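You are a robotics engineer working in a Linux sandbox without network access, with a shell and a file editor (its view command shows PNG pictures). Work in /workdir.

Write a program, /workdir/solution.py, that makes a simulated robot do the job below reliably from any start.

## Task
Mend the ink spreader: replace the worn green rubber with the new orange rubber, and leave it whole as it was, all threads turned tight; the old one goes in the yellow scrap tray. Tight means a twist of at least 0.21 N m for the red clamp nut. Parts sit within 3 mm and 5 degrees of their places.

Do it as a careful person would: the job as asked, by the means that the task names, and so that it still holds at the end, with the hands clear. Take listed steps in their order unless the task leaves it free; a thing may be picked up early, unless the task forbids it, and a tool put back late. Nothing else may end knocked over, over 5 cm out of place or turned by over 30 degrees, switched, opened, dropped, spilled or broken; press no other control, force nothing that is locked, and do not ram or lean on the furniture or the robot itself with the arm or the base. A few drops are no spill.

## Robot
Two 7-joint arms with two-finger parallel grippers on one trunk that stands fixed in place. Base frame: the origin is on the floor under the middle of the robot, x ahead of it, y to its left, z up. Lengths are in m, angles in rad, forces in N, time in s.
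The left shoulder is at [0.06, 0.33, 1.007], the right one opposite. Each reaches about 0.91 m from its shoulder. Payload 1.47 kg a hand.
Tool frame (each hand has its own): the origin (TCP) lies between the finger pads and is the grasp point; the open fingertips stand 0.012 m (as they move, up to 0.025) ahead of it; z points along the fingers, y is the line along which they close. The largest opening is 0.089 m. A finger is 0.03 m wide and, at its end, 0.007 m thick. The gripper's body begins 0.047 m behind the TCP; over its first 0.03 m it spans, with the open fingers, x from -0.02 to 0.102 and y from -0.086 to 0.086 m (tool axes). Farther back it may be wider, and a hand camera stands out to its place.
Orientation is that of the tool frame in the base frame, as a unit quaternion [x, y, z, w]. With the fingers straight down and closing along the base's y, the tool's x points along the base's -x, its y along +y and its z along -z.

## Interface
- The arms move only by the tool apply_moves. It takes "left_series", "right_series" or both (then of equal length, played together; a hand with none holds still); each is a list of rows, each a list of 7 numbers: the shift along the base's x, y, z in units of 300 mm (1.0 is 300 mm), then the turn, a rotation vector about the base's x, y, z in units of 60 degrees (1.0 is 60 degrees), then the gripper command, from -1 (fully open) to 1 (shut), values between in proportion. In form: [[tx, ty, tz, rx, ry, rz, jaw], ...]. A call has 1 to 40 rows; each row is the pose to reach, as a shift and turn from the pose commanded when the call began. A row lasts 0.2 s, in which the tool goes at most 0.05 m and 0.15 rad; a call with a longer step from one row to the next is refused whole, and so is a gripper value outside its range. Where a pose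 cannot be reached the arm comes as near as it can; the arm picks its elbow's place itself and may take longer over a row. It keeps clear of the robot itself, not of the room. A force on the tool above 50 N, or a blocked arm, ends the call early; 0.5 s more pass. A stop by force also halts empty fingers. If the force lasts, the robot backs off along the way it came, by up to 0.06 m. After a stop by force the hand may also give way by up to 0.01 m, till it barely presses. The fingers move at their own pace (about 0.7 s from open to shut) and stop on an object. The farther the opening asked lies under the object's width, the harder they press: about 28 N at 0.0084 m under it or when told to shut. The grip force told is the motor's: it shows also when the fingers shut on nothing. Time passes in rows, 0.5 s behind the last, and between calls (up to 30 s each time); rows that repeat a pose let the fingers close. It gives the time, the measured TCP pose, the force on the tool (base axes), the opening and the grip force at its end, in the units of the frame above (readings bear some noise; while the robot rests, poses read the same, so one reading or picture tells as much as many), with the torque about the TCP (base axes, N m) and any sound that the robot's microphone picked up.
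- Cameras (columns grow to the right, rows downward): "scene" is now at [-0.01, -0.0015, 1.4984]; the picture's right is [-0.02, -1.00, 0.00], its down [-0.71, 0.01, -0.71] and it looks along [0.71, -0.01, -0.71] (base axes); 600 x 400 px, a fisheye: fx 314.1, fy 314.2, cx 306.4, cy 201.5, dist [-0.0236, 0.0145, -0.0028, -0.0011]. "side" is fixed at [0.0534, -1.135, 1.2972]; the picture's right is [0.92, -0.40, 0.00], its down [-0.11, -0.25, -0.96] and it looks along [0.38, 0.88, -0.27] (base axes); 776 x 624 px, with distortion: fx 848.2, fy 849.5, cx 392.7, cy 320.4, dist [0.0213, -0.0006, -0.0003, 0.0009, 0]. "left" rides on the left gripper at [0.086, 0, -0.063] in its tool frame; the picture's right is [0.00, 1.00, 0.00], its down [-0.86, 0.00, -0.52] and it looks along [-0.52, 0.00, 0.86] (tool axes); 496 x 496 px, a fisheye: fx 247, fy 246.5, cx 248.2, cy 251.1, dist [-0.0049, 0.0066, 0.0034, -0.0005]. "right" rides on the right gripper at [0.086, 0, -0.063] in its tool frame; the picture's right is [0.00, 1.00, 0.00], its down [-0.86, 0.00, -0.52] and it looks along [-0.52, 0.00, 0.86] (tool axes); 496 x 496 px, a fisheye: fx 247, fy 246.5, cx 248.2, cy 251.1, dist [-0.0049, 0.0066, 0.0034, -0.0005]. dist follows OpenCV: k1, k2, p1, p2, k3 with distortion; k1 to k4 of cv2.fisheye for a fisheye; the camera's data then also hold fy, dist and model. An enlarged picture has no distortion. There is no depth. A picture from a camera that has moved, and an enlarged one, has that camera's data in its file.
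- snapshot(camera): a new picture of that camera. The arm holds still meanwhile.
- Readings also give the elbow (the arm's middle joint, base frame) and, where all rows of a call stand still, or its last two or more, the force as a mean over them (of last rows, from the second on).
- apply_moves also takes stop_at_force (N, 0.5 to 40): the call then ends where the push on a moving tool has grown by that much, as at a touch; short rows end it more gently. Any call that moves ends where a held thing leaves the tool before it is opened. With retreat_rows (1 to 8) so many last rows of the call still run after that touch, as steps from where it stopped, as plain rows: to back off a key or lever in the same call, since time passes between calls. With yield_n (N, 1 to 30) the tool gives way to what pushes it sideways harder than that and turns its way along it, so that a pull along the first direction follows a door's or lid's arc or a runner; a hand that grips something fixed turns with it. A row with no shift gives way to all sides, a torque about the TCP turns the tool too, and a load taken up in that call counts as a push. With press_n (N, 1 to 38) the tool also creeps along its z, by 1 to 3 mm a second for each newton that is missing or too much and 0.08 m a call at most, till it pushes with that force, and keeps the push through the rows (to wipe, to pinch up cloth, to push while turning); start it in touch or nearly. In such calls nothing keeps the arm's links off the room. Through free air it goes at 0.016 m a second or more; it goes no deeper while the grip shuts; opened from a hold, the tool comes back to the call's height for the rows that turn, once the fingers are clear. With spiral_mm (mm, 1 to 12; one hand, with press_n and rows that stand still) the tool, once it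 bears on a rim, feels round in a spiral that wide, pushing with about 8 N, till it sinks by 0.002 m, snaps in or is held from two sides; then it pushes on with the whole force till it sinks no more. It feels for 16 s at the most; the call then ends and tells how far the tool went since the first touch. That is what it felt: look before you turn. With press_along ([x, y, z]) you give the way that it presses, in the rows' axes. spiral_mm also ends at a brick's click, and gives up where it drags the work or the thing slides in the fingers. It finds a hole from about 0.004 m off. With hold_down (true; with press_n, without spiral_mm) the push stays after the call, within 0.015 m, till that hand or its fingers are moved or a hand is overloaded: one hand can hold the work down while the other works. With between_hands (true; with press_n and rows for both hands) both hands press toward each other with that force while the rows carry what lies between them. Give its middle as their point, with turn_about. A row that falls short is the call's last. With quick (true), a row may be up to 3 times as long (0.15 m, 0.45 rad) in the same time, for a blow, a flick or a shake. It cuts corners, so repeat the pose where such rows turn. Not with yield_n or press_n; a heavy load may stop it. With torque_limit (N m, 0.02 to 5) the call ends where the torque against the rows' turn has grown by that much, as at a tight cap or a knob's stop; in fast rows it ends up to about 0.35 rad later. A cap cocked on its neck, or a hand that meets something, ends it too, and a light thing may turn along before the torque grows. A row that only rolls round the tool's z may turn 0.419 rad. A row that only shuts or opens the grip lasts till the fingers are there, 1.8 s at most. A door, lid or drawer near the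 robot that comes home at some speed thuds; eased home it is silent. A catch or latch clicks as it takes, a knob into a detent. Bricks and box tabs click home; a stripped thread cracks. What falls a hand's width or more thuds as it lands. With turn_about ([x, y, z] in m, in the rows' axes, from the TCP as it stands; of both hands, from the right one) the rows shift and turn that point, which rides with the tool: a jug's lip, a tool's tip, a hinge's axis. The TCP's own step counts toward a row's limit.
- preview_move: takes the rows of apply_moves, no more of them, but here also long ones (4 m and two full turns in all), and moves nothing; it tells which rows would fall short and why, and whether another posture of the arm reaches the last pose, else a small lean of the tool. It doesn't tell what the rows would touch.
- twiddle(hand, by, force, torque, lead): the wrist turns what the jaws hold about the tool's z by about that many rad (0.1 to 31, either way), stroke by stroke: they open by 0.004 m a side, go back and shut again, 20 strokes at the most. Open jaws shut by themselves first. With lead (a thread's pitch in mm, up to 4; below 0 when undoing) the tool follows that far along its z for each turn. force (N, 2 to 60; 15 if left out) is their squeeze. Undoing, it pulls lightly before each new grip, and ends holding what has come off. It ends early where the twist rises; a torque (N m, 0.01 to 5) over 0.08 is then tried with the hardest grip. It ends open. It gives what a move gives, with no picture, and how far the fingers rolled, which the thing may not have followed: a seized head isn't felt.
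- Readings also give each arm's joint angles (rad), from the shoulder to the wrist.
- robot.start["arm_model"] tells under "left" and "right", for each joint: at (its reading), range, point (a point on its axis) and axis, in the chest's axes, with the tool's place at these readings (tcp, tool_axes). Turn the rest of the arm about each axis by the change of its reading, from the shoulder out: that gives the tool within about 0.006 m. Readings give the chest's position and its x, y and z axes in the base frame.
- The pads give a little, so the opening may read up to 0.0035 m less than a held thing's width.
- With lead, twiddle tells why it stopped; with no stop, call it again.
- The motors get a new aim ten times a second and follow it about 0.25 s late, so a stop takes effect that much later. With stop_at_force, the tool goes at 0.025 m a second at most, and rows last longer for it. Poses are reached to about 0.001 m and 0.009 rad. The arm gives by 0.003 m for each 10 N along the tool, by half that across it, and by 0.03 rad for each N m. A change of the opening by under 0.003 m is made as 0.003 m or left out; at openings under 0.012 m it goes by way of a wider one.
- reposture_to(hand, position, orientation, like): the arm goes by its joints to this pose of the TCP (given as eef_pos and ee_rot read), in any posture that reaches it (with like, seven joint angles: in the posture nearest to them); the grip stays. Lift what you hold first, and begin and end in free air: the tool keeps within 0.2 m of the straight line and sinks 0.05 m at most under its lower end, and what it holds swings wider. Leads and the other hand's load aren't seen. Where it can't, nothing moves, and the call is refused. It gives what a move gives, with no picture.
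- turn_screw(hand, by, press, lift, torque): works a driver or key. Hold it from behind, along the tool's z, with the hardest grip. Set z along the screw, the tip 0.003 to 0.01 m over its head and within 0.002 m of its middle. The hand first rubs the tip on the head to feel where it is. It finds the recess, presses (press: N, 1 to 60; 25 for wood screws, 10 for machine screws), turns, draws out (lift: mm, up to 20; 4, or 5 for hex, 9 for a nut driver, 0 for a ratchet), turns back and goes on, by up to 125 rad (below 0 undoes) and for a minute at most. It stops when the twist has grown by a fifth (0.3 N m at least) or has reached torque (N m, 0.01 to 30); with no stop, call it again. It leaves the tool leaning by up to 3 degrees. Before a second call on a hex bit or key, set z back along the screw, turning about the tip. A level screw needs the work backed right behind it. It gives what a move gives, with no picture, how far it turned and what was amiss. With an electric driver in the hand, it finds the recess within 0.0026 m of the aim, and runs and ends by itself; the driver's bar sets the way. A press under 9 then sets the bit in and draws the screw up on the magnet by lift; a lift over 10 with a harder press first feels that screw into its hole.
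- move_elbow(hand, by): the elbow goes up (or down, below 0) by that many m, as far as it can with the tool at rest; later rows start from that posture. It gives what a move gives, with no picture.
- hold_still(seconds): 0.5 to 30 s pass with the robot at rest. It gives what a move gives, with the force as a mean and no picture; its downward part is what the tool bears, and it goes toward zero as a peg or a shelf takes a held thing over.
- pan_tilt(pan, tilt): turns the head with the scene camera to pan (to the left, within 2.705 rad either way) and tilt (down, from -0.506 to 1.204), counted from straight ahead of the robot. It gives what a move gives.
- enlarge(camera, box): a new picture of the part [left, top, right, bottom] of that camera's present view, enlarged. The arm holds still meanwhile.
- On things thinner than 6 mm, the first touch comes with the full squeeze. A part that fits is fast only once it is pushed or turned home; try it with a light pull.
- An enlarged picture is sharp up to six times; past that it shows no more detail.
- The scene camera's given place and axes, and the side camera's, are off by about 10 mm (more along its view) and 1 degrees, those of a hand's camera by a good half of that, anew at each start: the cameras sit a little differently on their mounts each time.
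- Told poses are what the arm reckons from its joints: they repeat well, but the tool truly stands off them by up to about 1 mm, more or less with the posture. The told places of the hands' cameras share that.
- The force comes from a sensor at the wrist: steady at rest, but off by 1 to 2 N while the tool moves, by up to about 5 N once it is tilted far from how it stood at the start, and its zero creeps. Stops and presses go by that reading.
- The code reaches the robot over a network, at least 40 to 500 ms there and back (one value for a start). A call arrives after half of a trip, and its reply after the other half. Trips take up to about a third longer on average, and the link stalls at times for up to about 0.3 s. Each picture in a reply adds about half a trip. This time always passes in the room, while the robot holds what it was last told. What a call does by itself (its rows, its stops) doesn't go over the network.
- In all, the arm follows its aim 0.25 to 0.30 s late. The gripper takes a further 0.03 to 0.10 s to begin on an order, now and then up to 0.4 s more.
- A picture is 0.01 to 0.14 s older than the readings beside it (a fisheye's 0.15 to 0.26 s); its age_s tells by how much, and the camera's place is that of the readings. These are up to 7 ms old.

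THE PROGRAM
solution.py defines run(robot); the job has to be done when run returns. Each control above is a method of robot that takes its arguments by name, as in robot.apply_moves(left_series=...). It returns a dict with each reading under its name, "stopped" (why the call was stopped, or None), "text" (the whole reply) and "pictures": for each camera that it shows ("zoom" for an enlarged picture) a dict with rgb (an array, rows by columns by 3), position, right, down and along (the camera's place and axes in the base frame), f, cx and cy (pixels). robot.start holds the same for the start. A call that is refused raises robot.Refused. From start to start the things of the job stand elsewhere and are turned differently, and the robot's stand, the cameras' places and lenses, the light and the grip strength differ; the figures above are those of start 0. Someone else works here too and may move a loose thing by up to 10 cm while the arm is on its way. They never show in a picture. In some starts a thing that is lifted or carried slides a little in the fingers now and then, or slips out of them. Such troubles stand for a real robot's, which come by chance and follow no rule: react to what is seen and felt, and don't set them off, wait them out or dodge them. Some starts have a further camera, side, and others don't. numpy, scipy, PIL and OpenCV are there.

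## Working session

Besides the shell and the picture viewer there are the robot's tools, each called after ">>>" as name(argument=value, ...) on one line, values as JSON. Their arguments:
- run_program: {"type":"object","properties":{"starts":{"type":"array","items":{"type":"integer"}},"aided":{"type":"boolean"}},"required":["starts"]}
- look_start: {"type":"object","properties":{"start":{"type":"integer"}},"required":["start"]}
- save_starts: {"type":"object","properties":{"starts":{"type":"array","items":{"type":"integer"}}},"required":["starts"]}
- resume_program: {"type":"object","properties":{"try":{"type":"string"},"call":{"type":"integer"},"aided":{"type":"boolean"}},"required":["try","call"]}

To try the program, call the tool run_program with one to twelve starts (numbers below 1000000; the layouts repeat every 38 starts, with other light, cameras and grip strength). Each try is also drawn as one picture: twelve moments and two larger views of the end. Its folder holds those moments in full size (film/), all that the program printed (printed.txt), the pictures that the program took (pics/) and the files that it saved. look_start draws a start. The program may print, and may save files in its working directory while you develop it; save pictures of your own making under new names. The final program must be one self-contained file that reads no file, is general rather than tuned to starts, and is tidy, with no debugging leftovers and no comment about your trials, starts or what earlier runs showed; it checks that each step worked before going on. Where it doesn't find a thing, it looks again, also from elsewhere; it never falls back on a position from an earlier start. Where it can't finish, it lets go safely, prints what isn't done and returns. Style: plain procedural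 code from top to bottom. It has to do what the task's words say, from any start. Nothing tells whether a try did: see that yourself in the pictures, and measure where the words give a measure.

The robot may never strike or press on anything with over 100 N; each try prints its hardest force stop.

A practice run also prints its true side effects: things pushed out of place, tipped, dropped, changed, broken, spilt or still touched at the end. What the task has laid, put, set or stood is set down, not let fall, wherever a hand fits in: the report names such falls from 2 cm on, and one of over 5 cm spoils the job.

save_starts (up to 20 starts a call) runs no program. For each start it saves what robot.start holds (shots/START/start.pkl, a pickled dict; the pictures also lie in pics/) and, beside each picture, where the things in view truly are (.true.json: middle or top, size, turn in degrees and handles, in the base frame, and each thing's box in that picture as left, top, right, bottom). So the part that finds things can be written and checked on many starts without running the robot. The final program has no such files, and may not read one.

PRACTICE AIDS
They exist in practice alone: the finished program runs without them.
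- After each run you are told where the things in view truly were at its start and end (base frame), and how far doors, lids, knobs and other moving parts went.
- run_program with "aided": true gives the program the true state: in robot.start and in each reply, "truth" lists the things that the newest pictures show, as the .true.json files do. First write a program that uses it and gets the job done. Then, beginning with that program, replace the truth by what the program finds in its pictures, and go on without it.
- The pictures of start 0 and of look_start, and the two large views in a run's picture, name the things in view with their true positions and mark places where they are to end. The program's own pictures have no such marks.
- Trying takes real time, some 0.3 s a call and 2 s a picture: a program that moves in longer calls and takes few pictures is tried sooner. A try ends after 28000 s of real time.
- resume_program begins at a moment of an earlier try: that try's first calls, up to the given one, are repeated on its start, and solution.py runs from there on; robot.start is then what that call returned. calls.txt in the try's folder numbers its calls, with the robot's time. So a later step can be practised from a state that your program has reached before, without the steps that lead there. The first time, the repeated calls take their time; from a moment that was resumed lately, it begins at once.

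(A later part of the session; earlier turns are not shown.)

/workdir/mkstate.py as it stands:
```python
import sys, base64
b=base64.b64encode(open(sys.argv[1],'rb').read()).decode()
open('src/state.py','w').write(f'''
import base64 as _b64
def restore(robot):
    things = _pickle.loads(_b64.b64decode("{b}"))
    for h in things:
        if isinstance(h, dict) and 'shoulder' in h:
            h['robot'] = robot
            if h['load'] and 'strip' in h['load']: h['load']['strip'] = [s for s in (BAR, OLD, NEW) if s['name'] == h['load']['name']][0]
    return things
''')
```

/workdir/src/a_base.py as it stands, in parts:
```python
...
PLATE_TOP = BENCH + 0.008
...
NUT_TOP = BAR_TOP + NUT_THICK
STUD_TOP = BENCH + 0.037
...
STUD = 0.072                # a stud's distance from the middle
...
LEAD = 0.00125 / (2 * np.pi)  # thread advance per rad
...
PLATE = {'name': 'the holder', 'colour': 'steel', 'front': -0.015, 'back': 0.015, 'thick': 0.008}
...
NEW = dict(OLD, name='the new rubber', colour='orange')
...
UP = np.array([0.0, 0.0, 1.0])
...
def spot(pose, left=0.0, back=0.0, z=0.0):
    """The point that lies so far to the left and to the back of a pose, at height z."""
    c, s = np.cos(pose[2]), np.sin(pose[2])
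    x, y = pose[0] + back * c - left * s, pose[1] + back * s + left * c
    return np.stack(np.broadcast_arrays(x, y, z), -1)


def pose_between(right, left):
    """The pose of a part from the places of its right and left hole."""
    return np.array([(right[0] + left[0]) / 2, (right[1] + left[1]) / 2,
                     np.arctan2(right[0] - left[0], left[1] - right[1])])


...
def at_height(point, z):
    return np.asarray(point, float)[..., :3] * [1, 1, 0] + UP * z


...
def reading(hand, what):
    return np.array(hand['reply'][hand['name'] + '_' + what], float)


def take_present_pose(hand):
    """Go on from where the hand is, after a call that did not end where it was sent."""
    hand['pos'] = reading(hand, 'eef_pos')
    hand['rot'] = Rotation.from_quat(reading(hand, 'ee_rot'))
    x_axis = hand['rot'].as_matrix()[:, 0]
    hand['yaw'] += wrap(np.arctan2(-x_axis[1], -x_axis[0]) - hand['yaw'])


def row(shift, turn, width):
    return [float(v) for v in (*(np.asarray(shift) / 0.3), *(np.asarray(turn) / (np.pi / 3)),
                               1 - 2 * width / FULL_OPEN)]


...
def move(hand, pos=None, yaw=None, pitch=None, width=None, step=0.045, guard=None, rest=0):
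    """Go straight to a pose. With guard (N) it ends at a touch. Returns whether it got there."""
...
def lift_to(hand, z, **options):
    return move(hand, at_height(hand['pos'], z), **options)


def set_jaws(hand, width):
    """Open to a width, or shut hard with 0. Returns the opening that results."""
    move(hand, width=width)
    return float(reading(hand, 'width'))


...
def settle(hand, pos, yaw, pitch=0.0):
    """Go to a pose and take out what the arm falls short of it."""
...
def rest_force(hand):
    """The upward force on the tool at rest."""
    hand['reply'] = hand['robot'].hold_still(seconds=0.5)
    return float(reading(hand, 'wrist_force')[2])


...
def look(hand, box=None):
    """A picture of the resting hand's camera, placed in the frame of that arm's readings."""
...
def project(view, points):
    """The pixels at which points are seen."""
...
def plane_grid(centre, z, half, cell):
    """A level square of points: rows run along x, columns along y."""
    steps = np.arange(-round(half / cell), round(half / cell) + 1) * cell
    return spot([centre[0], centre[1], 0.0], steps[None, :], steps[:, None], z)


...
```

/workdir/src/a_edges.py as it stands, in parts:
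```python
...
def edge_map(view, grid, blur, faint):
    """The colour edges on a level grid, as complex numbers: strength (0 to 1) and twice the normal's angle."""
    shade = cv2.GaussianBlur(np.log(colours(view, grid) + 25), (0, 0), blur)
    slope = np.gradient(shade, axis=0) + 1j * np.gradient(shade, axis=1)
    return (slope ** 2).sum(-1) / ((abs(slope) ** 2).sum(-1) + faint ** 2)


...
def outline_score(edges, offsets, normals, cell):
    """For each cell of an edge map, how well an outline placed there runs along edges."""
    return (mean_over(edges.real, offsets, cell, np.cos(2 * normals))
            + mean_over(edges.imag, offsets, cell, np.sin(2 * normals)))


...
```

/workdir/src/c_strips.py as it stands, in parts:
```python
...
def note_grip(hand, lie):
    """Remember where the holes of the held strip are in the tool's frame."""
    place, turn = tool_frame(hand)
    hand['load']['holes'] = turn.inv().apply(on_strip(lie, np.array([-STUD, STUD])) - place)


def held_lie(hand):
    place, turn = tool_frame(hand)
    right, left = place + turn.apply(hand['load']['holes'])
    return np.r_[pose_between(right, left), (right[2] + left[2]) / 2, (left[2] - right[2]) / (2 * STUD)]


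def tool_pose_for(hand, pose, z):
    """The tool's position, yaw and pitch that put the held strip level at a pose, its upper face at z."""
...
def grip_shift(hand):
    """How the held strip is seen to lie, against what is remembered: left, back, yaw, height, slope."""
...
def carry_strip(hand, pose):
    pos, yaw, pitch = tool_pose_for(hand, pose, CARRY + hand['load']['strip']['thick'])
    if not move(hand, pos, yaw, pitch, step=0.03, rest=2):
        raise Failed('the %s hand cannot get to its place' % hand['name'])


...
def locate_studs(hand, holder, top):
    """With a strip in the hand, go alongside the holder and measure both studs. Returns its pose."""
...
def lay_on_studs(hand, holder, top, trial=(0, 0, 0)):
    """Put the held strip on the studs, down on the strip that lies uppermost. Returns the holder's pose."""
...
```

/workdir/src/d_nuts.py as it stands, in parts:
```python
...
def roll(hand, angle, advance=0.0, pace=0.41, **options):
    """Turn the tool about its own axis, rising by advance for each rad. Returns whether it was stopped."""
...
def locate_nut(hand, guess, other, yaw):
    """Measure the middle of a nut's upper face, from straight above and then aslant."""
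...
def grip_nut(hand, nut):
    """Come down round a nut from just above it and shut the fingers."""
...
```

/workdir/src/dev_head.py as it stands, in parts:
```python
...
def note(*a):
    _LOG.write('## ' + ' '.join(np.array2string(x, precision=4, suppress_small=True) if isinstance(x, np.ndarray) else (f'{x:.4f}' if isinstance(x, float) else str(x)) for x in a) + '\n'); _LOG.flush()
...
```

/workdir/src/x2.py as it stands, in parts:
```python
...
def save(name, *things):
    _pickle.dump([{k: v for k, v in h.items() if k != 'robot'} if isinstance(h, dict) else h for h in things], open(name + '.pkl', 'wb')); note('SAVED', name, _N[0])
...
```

```bash
cd /workdir; grep -n "rise" -A2 runs/010_start5/log.txt | cut -c1-150; python3 mkstate.py runs/010_start5/s1.pkl
cat > src/x4.py <<'EOF'

GRIP, CARRY, STROKE, NUT_GRIP, NUT_PARK = 0.068, STUD_TOP + 0.008, 5.6, 0.003, (0.085, 0.06)
def twist(hand):
    hand['reply'] = hand['robot'].hold_still(seconds=1.0)
    return reading(hand, 'torque')[2]
def run(robot):
    L, R, sp, bar, p1, p2 = restore(robot)
    r = robot.hold_still(seconds=0.5)
    for h in (L, R):
        h['reply'] = r; h['load'] = None; h['yaw'] = h['side'] * np.pi / 2; take_present_pose(h); h['pitch'] = 0.0
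    nut = locate_nut(L, spot(sp, STUD, 0, NUT_TOP), spot(sp, -STUD), sp[2] + np.radians(195))
    roll(L, np.radians(75)); grip_nut(L, at_height(nut, NUT_TOP))
    move(R, yaw=sp[2] - np.radians(195), width=0.046)
    nut = locate_nut(R, spot(sp, -STUD, 0, NUT_TOP), spot(sp, STUD), sp[2] - np.radians(195))
    roll(R, -np.radians(75)); grip_nut(R, at_height(nut, NUT_TOP)); look(R)
    robot.snapshot(camera='side'); robot.snapshot(camera='scene')
    set_jaws(R, 0.042)
    for a in (60, 90, 110, 130, 150):
        p = robot.preview_move(right_series=[row([0,0,0], UP * np.radians(a) * k / 8, 0.042) for k in range(1, 9)])
        note(a, p['text'][:300])
    roll(R, np.radians(90)); robot.snapshot(camera='side'); robot.snapshot(camera='scene')
    roll(R, -np.radians(90)); set_jaws(R, 0); t0 = twist(R)
    for k in range(8):
        roll(R, 0.05, LEAD); note('T undo', k, twist(R) - t0)
    roll(R, 1.0, LEAD); set_jaws(R, .042); set_jaws(R, 0); t0 = twist(R)
    roll(R, -1.9, LEAD, pace=0.2, torque_limit=0.1); note('T', twist(R) - t0); look(R)
    for n in range(3):
        set_jaws(R, .042); roll(R, sp[2] - np.radians(190) - R['yaw']); set_jaws(R, 0); t0 = twist(R)
        for k in range(12):
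            roll(R, -0.15, LEAD); t = twist(R) - t0; note('T', k, t, reading(R, 'wrist_force'), reading(R, 'width'))
            if k % 3 == 2: look(R)
        if t > 1.0: break
    set_jaws(R, .042); set_jaws(L, .042); look(R)
EOF
./build.sh a_edges.py b_prep.py c_strips.py d_nuts.py state.py x4.py
```

```text
28:## rise -0.0001
29-25 apply travel<stand_by r t=36.3 p=[0.5116, -0.0883, 0.9456] yaw=-104.0 pit=-0.2 F=[0.0, -0.1, 0.3] T=[0.03, 0.0, 0.0] w=0.0 g=23.1 q7=-0.956
30-26 apply travel<stand_by r t=38.9 p=[0.4403, -0.3402, 1.0302] yaw=-90.0 pit=-0.1 F=[0.0, 0.0, 0.1] T=[0.0, 0.0, 0.0] w=0.0 g=22.9 q7=-1.241
--
48:## rise -0.0005
49-42 apply travel<locate_nut l t=62.3 p=[0.5259, -0.0255, 0.9449] yaw=75.8 pit=0.0 F=[-0.3, -0.1, 0.0] T=[0.01, -0.04, 0.0] w=0.0 g=22.8 q7=-1.21
50-43 apply travel<locate_nut l t=64.1 p=[0.5494, 0.0711, 0.948] yaw=75.8 pit=0.1 F=[-0.5, 0.0, 0.1] T=[-0.01, -0.08, -0.01] w=0.0459 g=0.0 q7=-1.375
built
```

>>> resume_program(try="010_start5", call=42, aided=true)

```text
start 5: the program ran to its end; ended at 271 s after 161 calls; force stops 0; side effects: none; picture: runs/012_start5/film.png
truly, at the start (base frame, m): spreader holder middle [0.554, -0.065, 0.868], turned -103.0 degrees; new orange rubber middle [0.552, 0.229, 0.87], turned -90.0 degrees; clamp bar middle [0.519, -0.057, 0.871], turned -103.0 degrees; red clamp nut middle [0.536, 0.013, 0.881], turned -103.0 degrees; red clamp nut middle [0.502, -0.127, 0.881], turned -103.0 degrees; worn green rubber middle [0.51, -0.055, 0.862], turned -103.0 degrees; scrap top [0.557, -0.347, 0.854], turned -85.0 degrees; rubber stock board middle [0.552, 0.229, 0.858], turned -90.0 degrees; yellow scrap tray middle [0.557, -0.347, 0.862], turned -85.0 degrees
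truly, at the end (base frame, m): spreader holder middle [0.554, -0.066, 0.868], turned -104.0 degrees; new orange rubber middle [0.552, 0.229, 0.87], turned -90.0 degrees; clamp bar middle [0.519, -0.057, 0.871], turned -104.0 degrees; red clamp nut middle [0.536, 0.013, 0.881], turned -103.0 degrees; red clamp nut middle [0.502, -0.127, 0.881], turned -159.0 degrees; worn green rubber middle [0.51, -0.055, 0.862], turned -104.0 degrees; scrap top [0.557, -0.347, 0.854], turned -85.0 degrees; rubber stock board middle [0.552, 0.229, 0.858], turned -90.0 degrees; yellow scrap tray middle [0.557, -0.347, 0.862], turned -85.0 degrees; spreader leaflet middle [0.859, -0.043, 0.983], turned -87.0 degrees
truly, parts that move: first near wing screw turns from 0 (shut) to 180 (open) degrees: 0 at the start, 0 to 0 on the way, 0 at the end; first near register stop slides from -40 (shut) to 40 (open) mm: 0 at the start, 0 to 0 on the way, 0 at the end
```

```bash
cd /workdir; grep -e '##' -e truth -e '!!' runs/012_start5/log.txt | cut -c1-260; ls runs/012_start5/pics/*side*png runs/012_start5/pics/*scene*png
```

```text
      truth: holder [0.554, -0.065, 0.868] -103/0; new [0.552, 0.229, 0.87] -90/0; bar [0.519, -0.057, 0.871] -103/0; nut [0.536, 0.013, 0.881] -103/0; nut [0.502, -0.127, 0.881] -103/0; old [0.51, -0.055, 0.862] -103/0; tray [0.557, -0.347, 0.862] -85/0; boar
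      truth: nut [0.535, 0.013, 0.881] -103/0
29 previ _run_module_as_main !! every row is in reach
## 60 every row is in reach
30 previ _run_module_as_main !! every row is in reach
## 90 every row is in reach
31 previ _run_module_as_main !! every row is in reach
## 110 every row is in reach
32 previ _run_module_as_main !! every row is in reach
## 130 every row is in reach
33 previ _run_module_as_main !! every row is in reach
## 150 every row is in reach
## T undo 0 -0.0400
## T undo 1 -0.0400
## T undo 2 -0.0400
## T undo 3 -0.0300
## T undo 4 -0.0400
## T undo 5 -0.0300
## T undo 6 -0.0300
## T undo 7 -0.0100
60 apply roll<_run_module_as_main r t=139.3 p=[0.5024, -0.1268, 0.9035] yaw=78.6 pit=-0.2 F=[-0.1, -0.1, 0.2] T=[0.05, 0.0, -0.09] w=0.0318 g=27.7 q7=2.166 !! stopped in row 8 (right hand): the torque grew by the amount asked; the commanded pose is now the mea
## T -0.0300
      truth: nut [0.502, -0.127, 0.881] -101/0
## T 0 0.0800 [ 0.  -0.2  0. ] 0.0307
## T 1 0.0900 [-1.  -0.6  1. ] 0.0296
## T 2 0.1500 [-1.5  0.5  0. ] 0.0296
      truth: holder [0.554, -0.065, 0.868] -104/0; bar [0.519, -0.057, 0.871] -104/0; nut [0.502, -0.127, 0.881] -117/0; old [0.51, -0.055, 0.862] -104/0
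## T 3 0.2400 [-1.2 -0.2  0.5] 0.0296
## T 4 0.1200 [-1.8 -0.2  0. ] 0.0296
## T 5 0.4500 [-2.8  0.2  0.1] 0.0296
      truth: holder [0.555, -0.065, 0.868] -104/0; nut [0.502, -0.127, 0.881] -141/0; old [0.51, -0.054, 0.862] -104/0
## T 6 0.5300 [-3.2  0.2 -0.1] 0.03
## T 7 0.4100 [-4.6 -1.6  1.1] 0.0307
## T 8 0.4100 [-4.3 -1.1  1. ] 0.0314
      truth: bar [0.519, -0.056, 0.871] -104/0; nut [0.536, 0.014, 0.881] -103/0; nut [0.502, -0.126, 0.881] -151/0
## T 9 0.3200 [-3.6 -0.8  1. ] 0.0318
## T 10 0.1300 [-1.2 -1.2 -0.2] 0.0311
## T 11 0.1100 [-1.6  0.8  0.8] 0.0296
      truth: holder [0.554, -0.066, 0.869] -104/0; nut [0.502, -0.127, 0.881] -151/0
## T 0 -0.1600 [ 0.5 -0.6  0. ] 0.0303
## T 1 0.3400 [-3.5 -0.9  0. ] 0.0296
## T 2 0.4100 [-3.9 -1.6 -0.1] 0.0307
      truth: holder [0.553, -0.065, 0.868] -105/0; bar [0.518, -0.055, 0.871] -105/0; nut [0.537, 0.014, 0.881] -103/0; nut [0.499, -0.125, 0.881] -155/0; old [0.509, -0.053, 0.862] -105/0
## T 3 0.3500 [-2.9 -2.5 -0.2] 0.0314
## T 4 0.2400 [-3.3 -4.6 -0.1] 0.0318
## T 5 0.2000 [-1.8 -3.  -0.2] 0.0314
      truth: holder [0.554, -0.063, 0.868] -105/0; bar [0.518, -0.054, 0.871] -105/0; nut [0.537, 0.016, 0.881] -103/0; nut [0.5, -0.123, 0.881] -156/0; old [0.51, -0.052, 0.862] -105/0
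## T 6 -0.1800 [-0.5 -3.  -0.1] 0.03
## T 7 0.4600 [-5.1 -1.9 -0.1] 0.03
## T 8 0.3800 [-4.6 -2.  -0.1] 0.0311
      truth: holder [0.554, -0.064, 0.868] -105/0; bar [0.519, -0.055, 0.871] -105/0; nut [0.537, 0.015, 0.881] -103/0; nut [0.501, -0.124, 0.881] -157/0
## T 9 0.2600 [-3.8 -1.2 -0.1] 0.0318
## T 10 0.2400 [-2.1  0.4 -0.1] 0.0314
## T 11 -0.1100 [ 0.5  0.2 -0.1] 0.0307
      truth: holder [0.554, -0.066, 0.868] -103/0; nut [0.502, -0.127, 0.881] -156/0
## T 0 -0.1300 [-2.6 -1.6  4.9] 0.0311
## T 1 -0.3300 [-0.7 -3.5  0.7] 0.03
## T 2 0.2700 [-5.2 -2.6  3.5] 0.03
      truth: nut [0.499, -0.125, 0.881] -159/0
## T 3 0.3500 [-5.9 -4.1  3.8] 0.0311
## T 4 0.2900 [-5.  -4.6  0.8] 0.0318
## T 5 0.1600 [-4.7 -4.1  1.6] 0.0318
      truth: holder [0.553, -0.063, 0.868] -106/0; bar [0.518, -0.053, 0.871] -106/0; nut [0.538, 0.016, 0.881] -103/0; nut [0.499, -0.123, 0.881] -160/0; old [0.51, -0.051, 0.862] -106/0
## T 6 0.0100 [-3.2 -3.3  0.1] 0.0307
## T 7 0.3400 [-3.4 -1.7 -0.2] 0.0296
## T 8 0.3500 [-4.9 -1.7 -0.1] 0.0307
      truth: holder [0.554, -0.064, 0.869] -105/0; nut [0.538, 0.015, 0.881] -103/0; nut [0.5, -0.124, 0.881] -160/0
## T 9 0.2500 [-4.  -1.  -0.1] 0.0314
## T 10 0.2400 [-2.6  0.5 -0.1] 0.0318
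## T 11 0.1000 [-1.8  0.6  0. ] 0.0311
      truth: holder [0.554, -0.066, 0.868] -104/0; nut [0.502, -0.127, 0.881] -159/0
## real 476.9965
runs/012_start5/pics/086_side.png
runs/012_start5/pics/087_scene.png
runs/012_start5/pics/095_side.png
runs/012_start5/pics/096_scene.png
```

```bash
cd /workdir; python3 - <<'EOF'
from PIL import Image
P='runs/012_start5/pics/'
a=[Image.open(P+f).convert('RGB') for f in ('086_side.png','087_scene.png','095_side.png','096_scene.png')]
W=Image.new('RGB',(1800,1400))
W.paste(a[0].resize((870,700)),(0,0)); W.paste(a[1].resize((900,600)),(900,0)); W.paste(a[2].resize((870,700)),(0,700)); W.paste(a[3].resize((900,600)),(900,700)); W.save('viz/m1.png')
EOF
grep -n -e 'roll' runs/012_start5/log.txt | head -8 | cut -c1-200; grep -h "g=2[4-9]\|g=3" runs/0{07,09,10}*/log.txt | grep -o " g=[0-9]*" | sort | uniq -c
```

```text
7:6 apply roll<_run_module_as_main l t=70.6 p=[0.5354, 0.0117, 0.9478] yaw=-103.6 pit=0.0 F=[0.1, 0.3, -0.2] T=[-0.04, 0.01, 0.0] w=0.0459 g=0.0 q7=1.772
20:18 apply roll<_run_module_as_main r t=88.1 p=[0.5005, -0.1269, 0.9479] yaw=76.0 pit=-0.0 F=[-0.2, -0.1, 0.0] T=[0.02, -0.03, 0.0] w=0.0455 g=0.1 q7=2.231
41:34 apply roll<_run_module_as_main r t=101.6 p=[0.5025, -0.1266, 0.9031] yaw=166.3 pit=-0.0 F=[0.0, -0.1, 0.1] T=[0.01, 0.0, 0.0] w=0.0422 g=0.0 q7=0.651
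44:37 apply roll<_run_module_as_main r t=104.1 p=[0.5028, -0.1269, 0.9033] yaw=75.9 pit=-0.2 F=[-0.1, -0.1, 0.2] T=[0.02, -0.01, 0.0] w=0.0422 g=0.0 q7=2.204
47:40 apply roll<_run_module_as_main r t=108.2 p=[0.5025, -0.1268, 0.9033] yaw=78.8 pit=-0.2 F=[-0.3, 0.0, -0.1] T=[0.02, 0.0, -0.07] w=0.0318 g=28.2 q7=2.154
50:42 apply roll<_run_module_as_main r t=111.0 p=[0.5025, -0.1268, 0.9033] yaw=81.6 pit=-0.2 F=[-0.1, -0.1, 0.0] T=[0.02, 0.0, -0.06] w=0.0318 g=28.0 q7=2.107
53:44 apply roll<_run_module_as_main r t=113.8 p=[0.5025, -0.1268, 0.9033] yaw=84.5 pit=-0.2 F=[-0.1, -0.2, 0.0] T=[0.04, 0.0, -0.06] w=0.0318 g=28.3 q7=2.054
56:46 apply roll<_run_module_as_main r t=116.6 p=[0.5026, -0.1269, 0.9033] yaw=87.6 pit=-0.2 F=[-0.1, -0.1, 0.1] T=[0.04, 0.0, -0.04] w=0.0318 g=28.2 q7=2.002
      1  g=26
    407  g=27
    228  g=28grep: runs/007*/log.txt: No such file or directory
```

View /workdir/viz/m1.png

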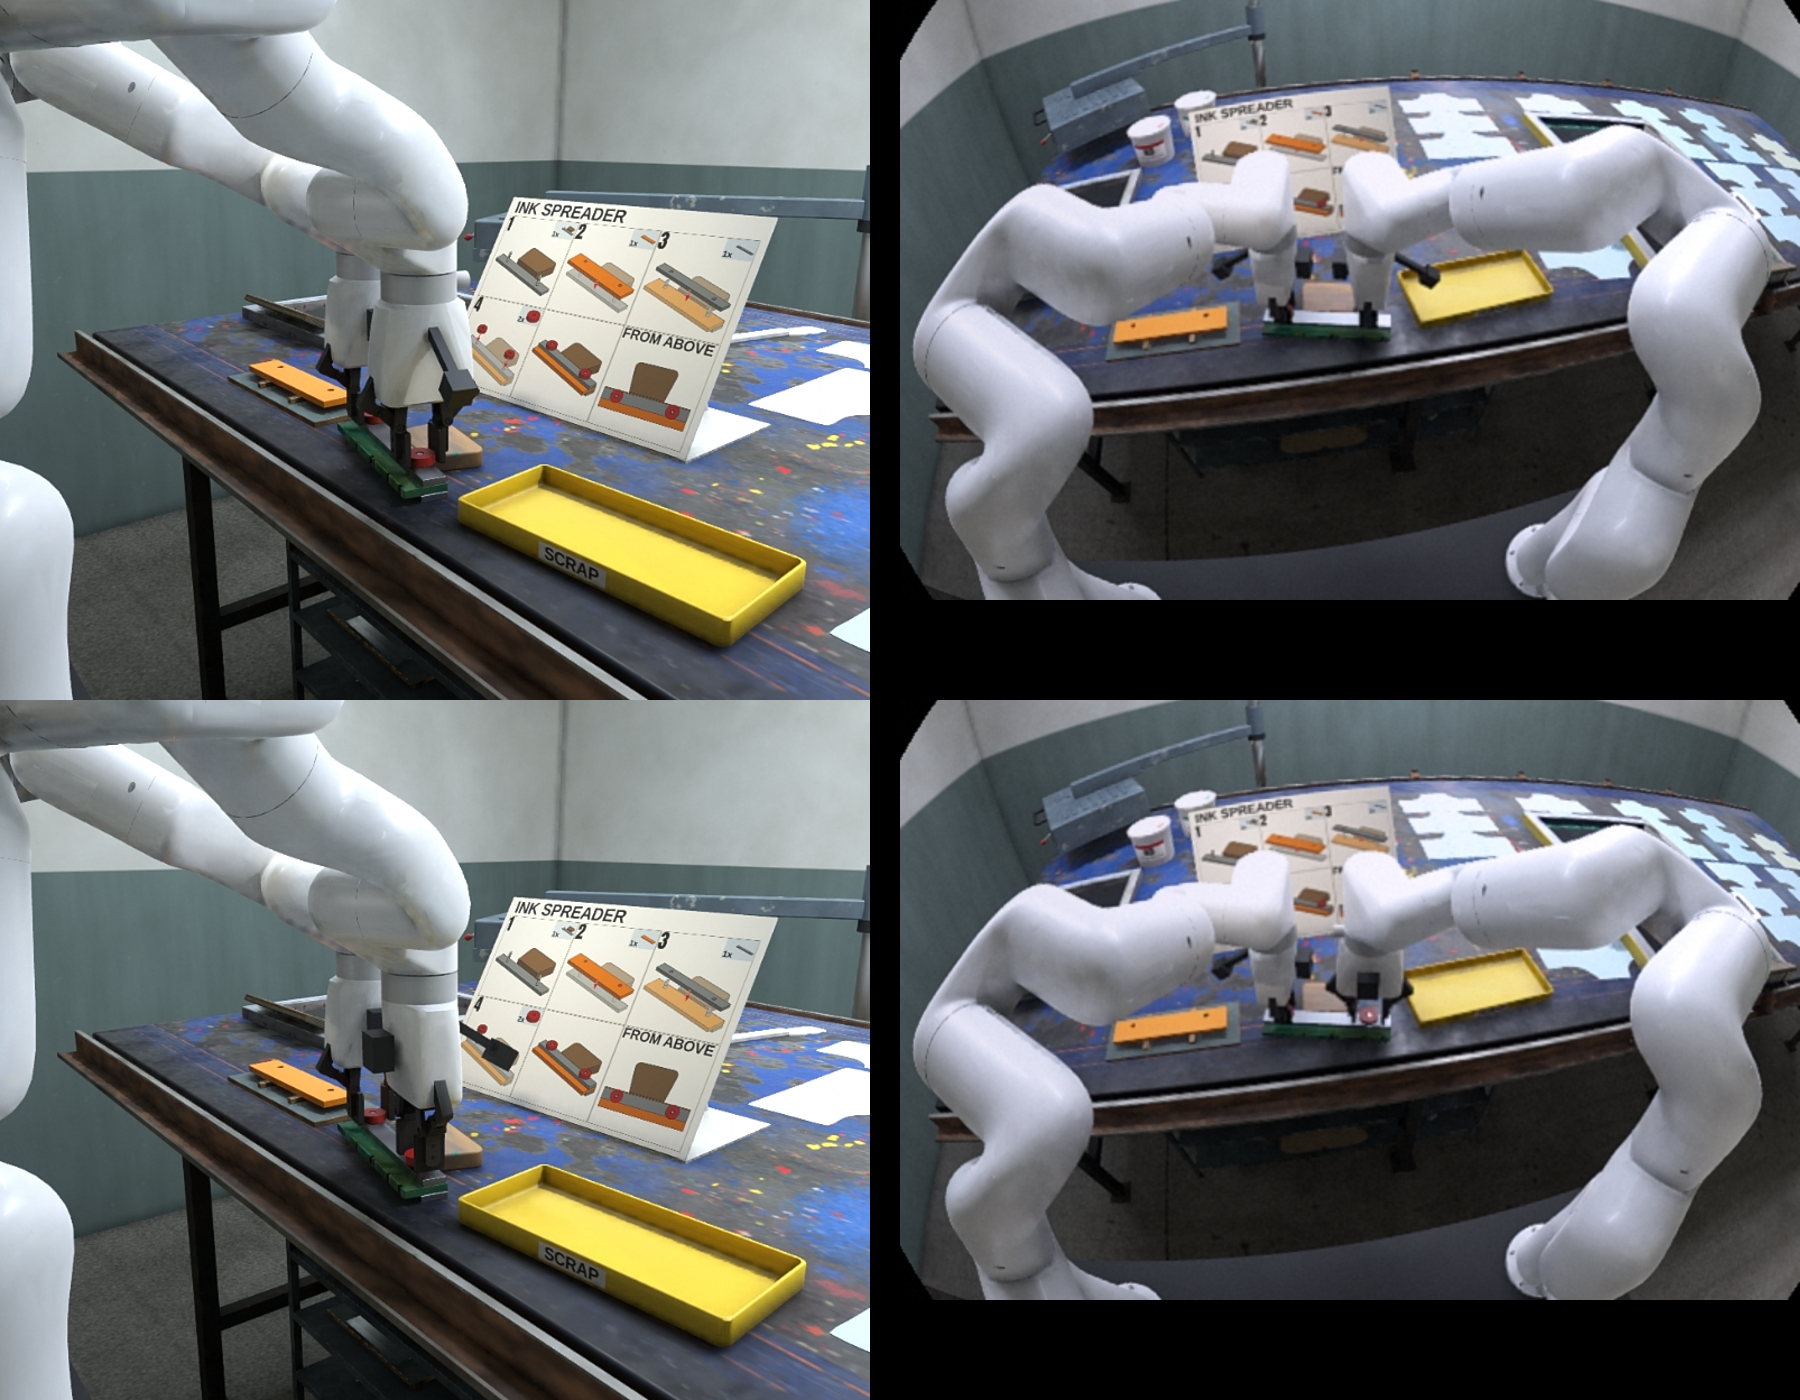

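```bash
cd /workdir; python3 mkstate.py runs/010_start5/s1.pkl
cat >> src/a_edges.py <<'EOF'


def nut_face(view, guess, reach):
    """The middle of a nut's upper face, from its rim and its hole: (point, score)."""
    cell = 0.0001
    circle = np.linspace(0, 2 * np.pi, 72, endpoint=False)
    grid = plane_grid(guess, guess[2], reach + 0.018, cell)
    score = 0
    for radius, blur in ((0.00435, 2), (0.0157, 3)):
        ring = spot([0, 0, 0], radius * np.sin(circle), radius * np.cos(circle))
        score = score + outline_score(edge_map(view, grid, blur, 0.02), ring, circle, cell) / 2
    score[np.linalg.norm(grid - guess, axis=-1) > reach] = -1
    peak = np.unravel_index(score.argmax(), score.shape)
    return grid[peak], float(score[peak])
EOF
cat > src/x5.py <<'EOF'

GRIP, CARRY, STROKE, NUT_GRIP, NUT_PARK = 0.068, STUD_TOP + 0.008, 5.6, 0.003, (0.085, 0.06)
def zoom(hand, view, p, half=45):
    corner = np.clip(np.round(project(view, p)) - half, 0, np.array(view['rgb'].shape[1::-1]) - 2 * half)
    return look(hand, [int(v) for v in (*corner, *(corner + 2 * half))])
def run(robot):
    L, R, sp, bar, p1, p2 = restore(robot); hand = L; strip = NEW
    for dl, db, far in ((1.5,0,0),(-1.5,0,0),(2.2,0,0),(-2.2,0,0),(3,0,0),(0,1.5,1.5),(0,-1.5,-1.5),(0,2.2,2.2),(0,-2.2,-2.2),(0,0,2.2),(0,0,-2.2),(0,0,3.2),(0,0,-4.5),(0,3.2,0)):
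        sp = locate_studs(hand, sp, (PLATE, PLATE_TOP))
        carry_strip(hand, sp)
        shift = grip_shift(hand); lie = held_lie(hand)
        note_grip(hand, np.r_[spot(lie, 0, shift[1])[:2], lie[2] + shift[2], lie[3:]])
        aim = pose_between(spot(sp, -STUD + dl / 1000, far / 1000), spot(sp, STUD + dl / 1000, db / 1000))
        pos, yaw, pitch = tool_pose_for(hand, aim, STUD_TOP + 0.002 + strip['thick'])
        settle(hand, pos, yaw, pitch)
        free = rest_force(hand); t0 = reading(hand, 'torque'); out = []
        for d in (0.004, 0.002, 0.002):
            lift_to(hand, hand['pos'][2] - d, step=0.002)
            f = rest_force(hand) - free; out += [f, (reading(hand, 'torque') - t0)[0]]
            if f > 4: break
        note('TRIAL', dl, db, far, np.array(out), sp)
        lift_to(hand, pos[2] + 0.006, step=0.004)
    sp = lay_on_studs(L, sp, (PLATE, PLATE_TOP))
EOF
./build.sh a_edges.py b_prep.py c_strips.py d_nuts.py state.py x5.py
```

```text
built
```

>>> resume_program(try="010_start5", call=189, aided=true)

```text
start 5: the program ran to its end; ended at 676 s after 291 calls; force stops 0; side effects: none; picture: runs/013_start5/film.png
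truly, at the start (base frame, m): spreader holder middle [0.554, -0.065, 0.868], turned -103.0 degrees; new orange rubber middle [0.552, 0.229, 0.87], turned -90.0 degrees; clamp bar middle [0.519, -0.057, 0.871], turned -103.0 degrees; red clamp nut middle [0.536, 0.013, 0.881], turned -103.0 degrees; red clamp nut middle [0.502, -0.127, 0.881], turned -103.0 degrees; worn green rubber middle [0.51, -0.055, 0.862], turned -103.0 degrees; scrap top [0.557, -0.347, 0.854], turned -85.0 degrees; rubber stock board middle [0.552, 0.229, 0.858], turned -90.0 degrees; yellow scrap tray middle [0.557, -0.347, 0.862], turned -85.0 degrees
truly, at the end (base frame, m): spreader holder middle [0.553, -0.064, 0.868], turned -101.0 degrees; new orange rubber middle [0.509, -0.055, 0.862], turned -101.0 degrees; clamp bar middle [0.575, -0.069, 0.876], turned -102.0 degrees; red clamp nut middle [0.597, 0.011, 0.856], turned 95.0 degrees; red clamp nut middle [0.556, -0.154, 0.856], turned -122.0 degrees; worn green rubber middle [0.558, -0.348, 0.858], turned -85.0 degrees; scrap top [0.558, -0.347, 0.854], turned -85.0 degrees; yellow scrap tray middle [0.558, -0.347, 0.862], turned -85.0 degrees; rubber stock board middle [0.552, 0.229, 0.858], turned -90.0 degrees; spreader leaflet middle [0.859, -0.043, 0.983], turned -87.0 degrees; first near wing screw middle [0.388, -0.696, 0.875], turned to 0.0 degrees (shut 0.0, open 180.0); first near register stop middle [0.393, -0.696, 0.843], slid to 0.0 (shut -0.04, open 0.04); front panel of the first station middle [0.627, -0.682, 0.85], its own corners [[0.588, -0.524, 0.85], [0.584, -0.825, 0.85], [0.69, -0.849, 0.85], [0.702, -0.53, 0.85]], 100% lying open
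truly, parts that move: first near register stop slides from -40 (shut) to 40 (open) mm: 0 at the start, 0 to 0 on the way, 0 at the end; first near wing screw turns from 0 (shut) to 180 (open) degrees: 0 at the start, 0 to 0 on the way, 0 at the end
```

```bash
cd /workdir; grep -e 'TRIAL' -e '## grip' -e '!!' -e seated -e real runs/013_start5/log.txt | cut -c1-200
```

```text
## grip [-0.6814  0.539   0.8746  0.3016 -1.6443] [0.6806 0.6528 1.        nan 1.        nan]
## TRIAL 1.5000 0 0 [ 0.1   0.04 -0.2   0.02 -0.2  -0.02] [ 0.5184 -0.0569 -0.2172]
## grip [-0.576  -0.243  -0.7019  0.1175  0.6367] [0.6806 0.6667 1.        nan 1.        nan]
## TRIAL -1.5000 0 0 [ 0.    0.01  0.1   0.    0.4  -0.02] [ 0.5184 -0.0566 -0.218 ]
## grip [-0.4683 -0.0094  0.8711 -0.0999  1.9634] [0.6944 0.6528 1.        nan 1.        nan]
## TRIAL 2.2000 0 0 [ 0.4   0.04  0.1  -0.04 -0.1  -0.06] [ 0.5181 -0.0577 -0.2115]
## grip [-0.9654 -0.5201 -2.1801 -0.1225  3.5091] [0.6944 0.6667 1.        nan 1.        nan]
## TRIAL -2.2000 0 0 [3.8  0.08 7.2  0.14] [ 0.5179 -0.0567 -0.2161]
## grip [-0.777   0.2959 -1.0057 -0.3003  2.7419] [0.6944 0.6806 1.        nan 1.        nan]
## TRIAL 3 0 0 [ 3.8   0.    6.6  -0.05] [ 0.518  -0.0567 -0.2152]
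## grip [-0.3212 -0.2487 -0.8733  0.061   2.6728] [0.6944 0.6667 1.        nan 1.        nan]
## TRIAL 0 1.5000 1.5000 [ 3.8  -0.17  3.2  -0.45  3.3  -0.43] [ 0.5182 -0.0569 -0.2166]
## grip [ -0.7768  -0.089   -1.9813   0.8274 -14.0074] [0.6806 0.6667 1.        nan 1.        nan]
## TRIAL 0 -1.5000 -1.5000 [ 3.   -0.01 -0.3   0.01 -0.2   0.03] [ 0.5183 -0.0568 -0.2218]
## grip [ -0.4068  -0.0258   0.2581   1.0053 -13.4803] [0.6806 0.6667 1.        nan 1.        nan]
## TRIAL 0 2.2000 2.2000 [3.4  0.11 5.8  0.13] [ 0.5175 -0.0568 -0.2123]
## grip [ -0.5942   0.1642   1.5721   0.9497 -12.3328] [0.6944 0.6806 0.9722    nan 1.        nan]
## TRIAL 0 -2.2000 -2.2000 [ 4.3  -0.01] [ 0.5175 -0.0566 -0.2083]
## grip [ -0.7914   0.2051  -2.8338   0.96   -11.7649] [0.6944 0.6944 1.        nan 1.        nan]
## TRIAL 0 0 2.2000 [ 0.5   0.03  2.4  -0.31  3.5  -0.41] [ 0.5177 -0.0568 -0.2096]
## grip [ -0.6167  -0.7889   0.8622   1.0884 -16.0224] [0.6667 0.6528 1.        nan 1.        nan]
## TRIAL 0 0 -2.2000 [ 0.4   0.02  1.9  -0.14  3.7  -0.39] [ 0.5171 -0.0568 -0.2113]
## grip [ -0.709   -0.171   -1.4276   1.5385 -18.3962] [0.6667 0.6667 1.        nan 1.        nan]
## TRIAL 0 0 3.2000 [-0.1  -0.02  2.3  -0.35  3.5  -0.46] [ 0.5165 -0.0567 -0.2019]
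## grip [ -0.6623   0.6373   0.3255   2.0733 -22.232 ] [0.6806 0.6528 0.9722    nan 1.        nan]
## TRIAL 0 0 -4.5000 [ 0.3   0.02  0.4  -0.07  3.8  -0.41] [ 0.5167 -0.0564 -0.1997]
## grip [ -0.979   -0.0171  -0.4669   1.7586 -23.4341] [0.6806 0.6667 0.9444    nan 1.        nan]
## TRIAL 0 3.2000 0 [4.   0.06 7.   0.08] [ 0.5163 -0.0568 -0.1935]
## grip [ -0.6915  -0.1919  -0.547    1.4816 -21.4235] [0.6806 0.6667 0.9722    nan 1.        nan]
287 apply lay_on_studs l t=672.0 p=[0.5209, 0.0116, 0.884] yaw=78.8 pit=0.2 F=[-0.3, -0.1, 0.6] T=[0.13, -0.07, -0.01] w=0.0462 g=27.0 q7=-1.243 !! stopped in row 10 (left hand): the force on the tool
## seated 0.0010 1.7000
## grip [ -1.0607   0.1968   2.8803   2.424  -20.8189] [0.7083 0.625  0.8889    nan 0.8333    nan]
## real 587.4102
```

```bash
cd /workdir; ls; ls src; cat build.sh; wc -l src/*.py; cat src/dev_head.py
```

```text
__pycache__
build.sh
cal007.pkl
cal_test.py
e1.py
e2.py
e3.py
e4.py
layouts.txt
lv.py
mkstate.py
mont.py
pics
runs
shots
solution.py
src
start0
t1.py
t2.py
t3.py
t4.py
t5.py
t6.py
vis.py
viz
xlib.py
a_base.py
a_edges.py
b_prep.py
c_strips.py
d_nuts.py
dev_head.py
state.py
x1.py
x2.py
x3.py
x4.py
x5.py
#!/bin/bash
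# usage: build.sh part...   (development build with logging)
cd /workdir/src; { cat a_base.py dev_head.py "$@"; echo; echo "run = _wrap_run(run)"; } > ../solution.py; python3 -m py_compile ../solution.py && echo built
  361 src/a_base.py
  142 src/a_edges.py
   88 src/b_prep.py
  177 src/c_strips.py
  114 src/d_nuts.py
   52 src/dev_head.py
    9 src/state.py
   82 src/x1.py
   37 src/x2.py
   16 src/x3.py
   33 src/x4.py
   23 src/x5.py
 1134 total
# ---- development wrapper
import time as _time, pickle as _pickle, builtins as _b, traceback as _tb
_LOG = open('log.txt', 'w'); _VIEWS = []; _N = [0]; _LAST = {}
def note(*a):
    _LOG.write('## ' + ' '.join(np.array2string(x, precision=4, suppress_small=True) if isinstance(x, np.ndarray) else (f'{x:.4f}' if isinstance(x, float) else str(x)) for x in a) + '\n'); _LOG.flush()
def print(*a):
    _b.print(*a); note('PRINT', *a)
_NAMES = {'spreader holder':'holder','new orange rubber':'new','clamp bar':'bar','red clamp nut':'nut','worn green rubber':'old','yellow scrap tray':'tray','rubber stock board':'board'}
class _Proxy:
    def __init__(s, r): s._r = r; s.start = r.start; s.Refused = r.Refused; s.truth = r.start.get('truth'); s.clock = 0
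    def __getattr__(s, name):
        def call(**kw):
            import sys
            who = []; f = sys._getframe(1)
            while f and len(who) < 7:
                who.append(f.f_code.co_name); f = f.f_back
            who = '<'.join([w for w in who if w not in ('play','move','run','_run','lift_to','<module>','_run_code')][:3])
            r = getattr(s._r, name)(**kw); _N[0] += 1
            hs = [h for h in ('left','right') if h+'_series' in kw or kw.get('hand') == h] or ([_LAST['h']] if name == 'hold_still' and 'h' in _LAST else [])
            line = f"{_N[0]} {name[:5]} {who}"
            s.clock = r.get('clock', s.clock)
            for h in hs:
                if h+'_eef_pos' not in r: continue
                _LAST['h'] = h
                m = Rotation.from_quat(r[h+'_ee_rot']).as_matrix()
                line += f" {h[0]} t={r['clock']} p={r[h+'_eef_pos']} yaw={np.degrees(np.arctan2(-m[1,0],-m[0,0])):.1f} pit={np.degrees(m[2,0]):.1f} F={r[h+'_wrist_force']} T={r[h+'_torque']} w={r[h+'_width']} g={r[h+'_grasp_force']} q7={r[h+'_joint angles'][6]}"
            ex = [l[:110] for l in r['text'].split('\n') if not l.startswith(('clock','left_','right_','chest','head','left joints','right joints','taken')) and 'has an f' not in l]
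            if ex: line += ' !! ' + ' | '.join(ex)
            if r.get('pictures'): line += f' pic{len(_VIEWS)}'
            _LOG.write(line + '\n')
            if r.get('truth') and r.get('pictures'):
                s.truth = r['truth']
                t = [f"{_NAMES[t['name']]} {t['centre']} {t['yaw']:.0f}/{t['tilt']}" for t in r['truth'] if t['name'] in _NAMES]
                new = [x for x in t if x not in _LAST.setdefault('t', set())]; _LAST['t'] |= set(t)
                if new: _LOG.write('      truth: ' + '; '.join(new) + '\n')
            _LOG.flush()
            if r.get('pictures'): _VIEWS.append({'who': who, 'call': _N[0], 'truth': r.get('truth')})
            return r
        return call
_look = look
def look(hand, box=None):
    v = _look(hand, box)
    _VIEWS[-1].update({k: x for k, x in v.items() if k not in ('rgb', 'told')}, hand=hand['name'])
    return v
def _wrap_run(fn):
    def _run(robot):
        t0 = _time.time()
        try: fn(_Proxy(robot))
        except Exception: note(_tb.format_exc()); raise
        finally:
            _pickle.dump(_VIEWS, open('views.pkl', 'wb')); note('real', _time.time() - t0)
    return _run
```

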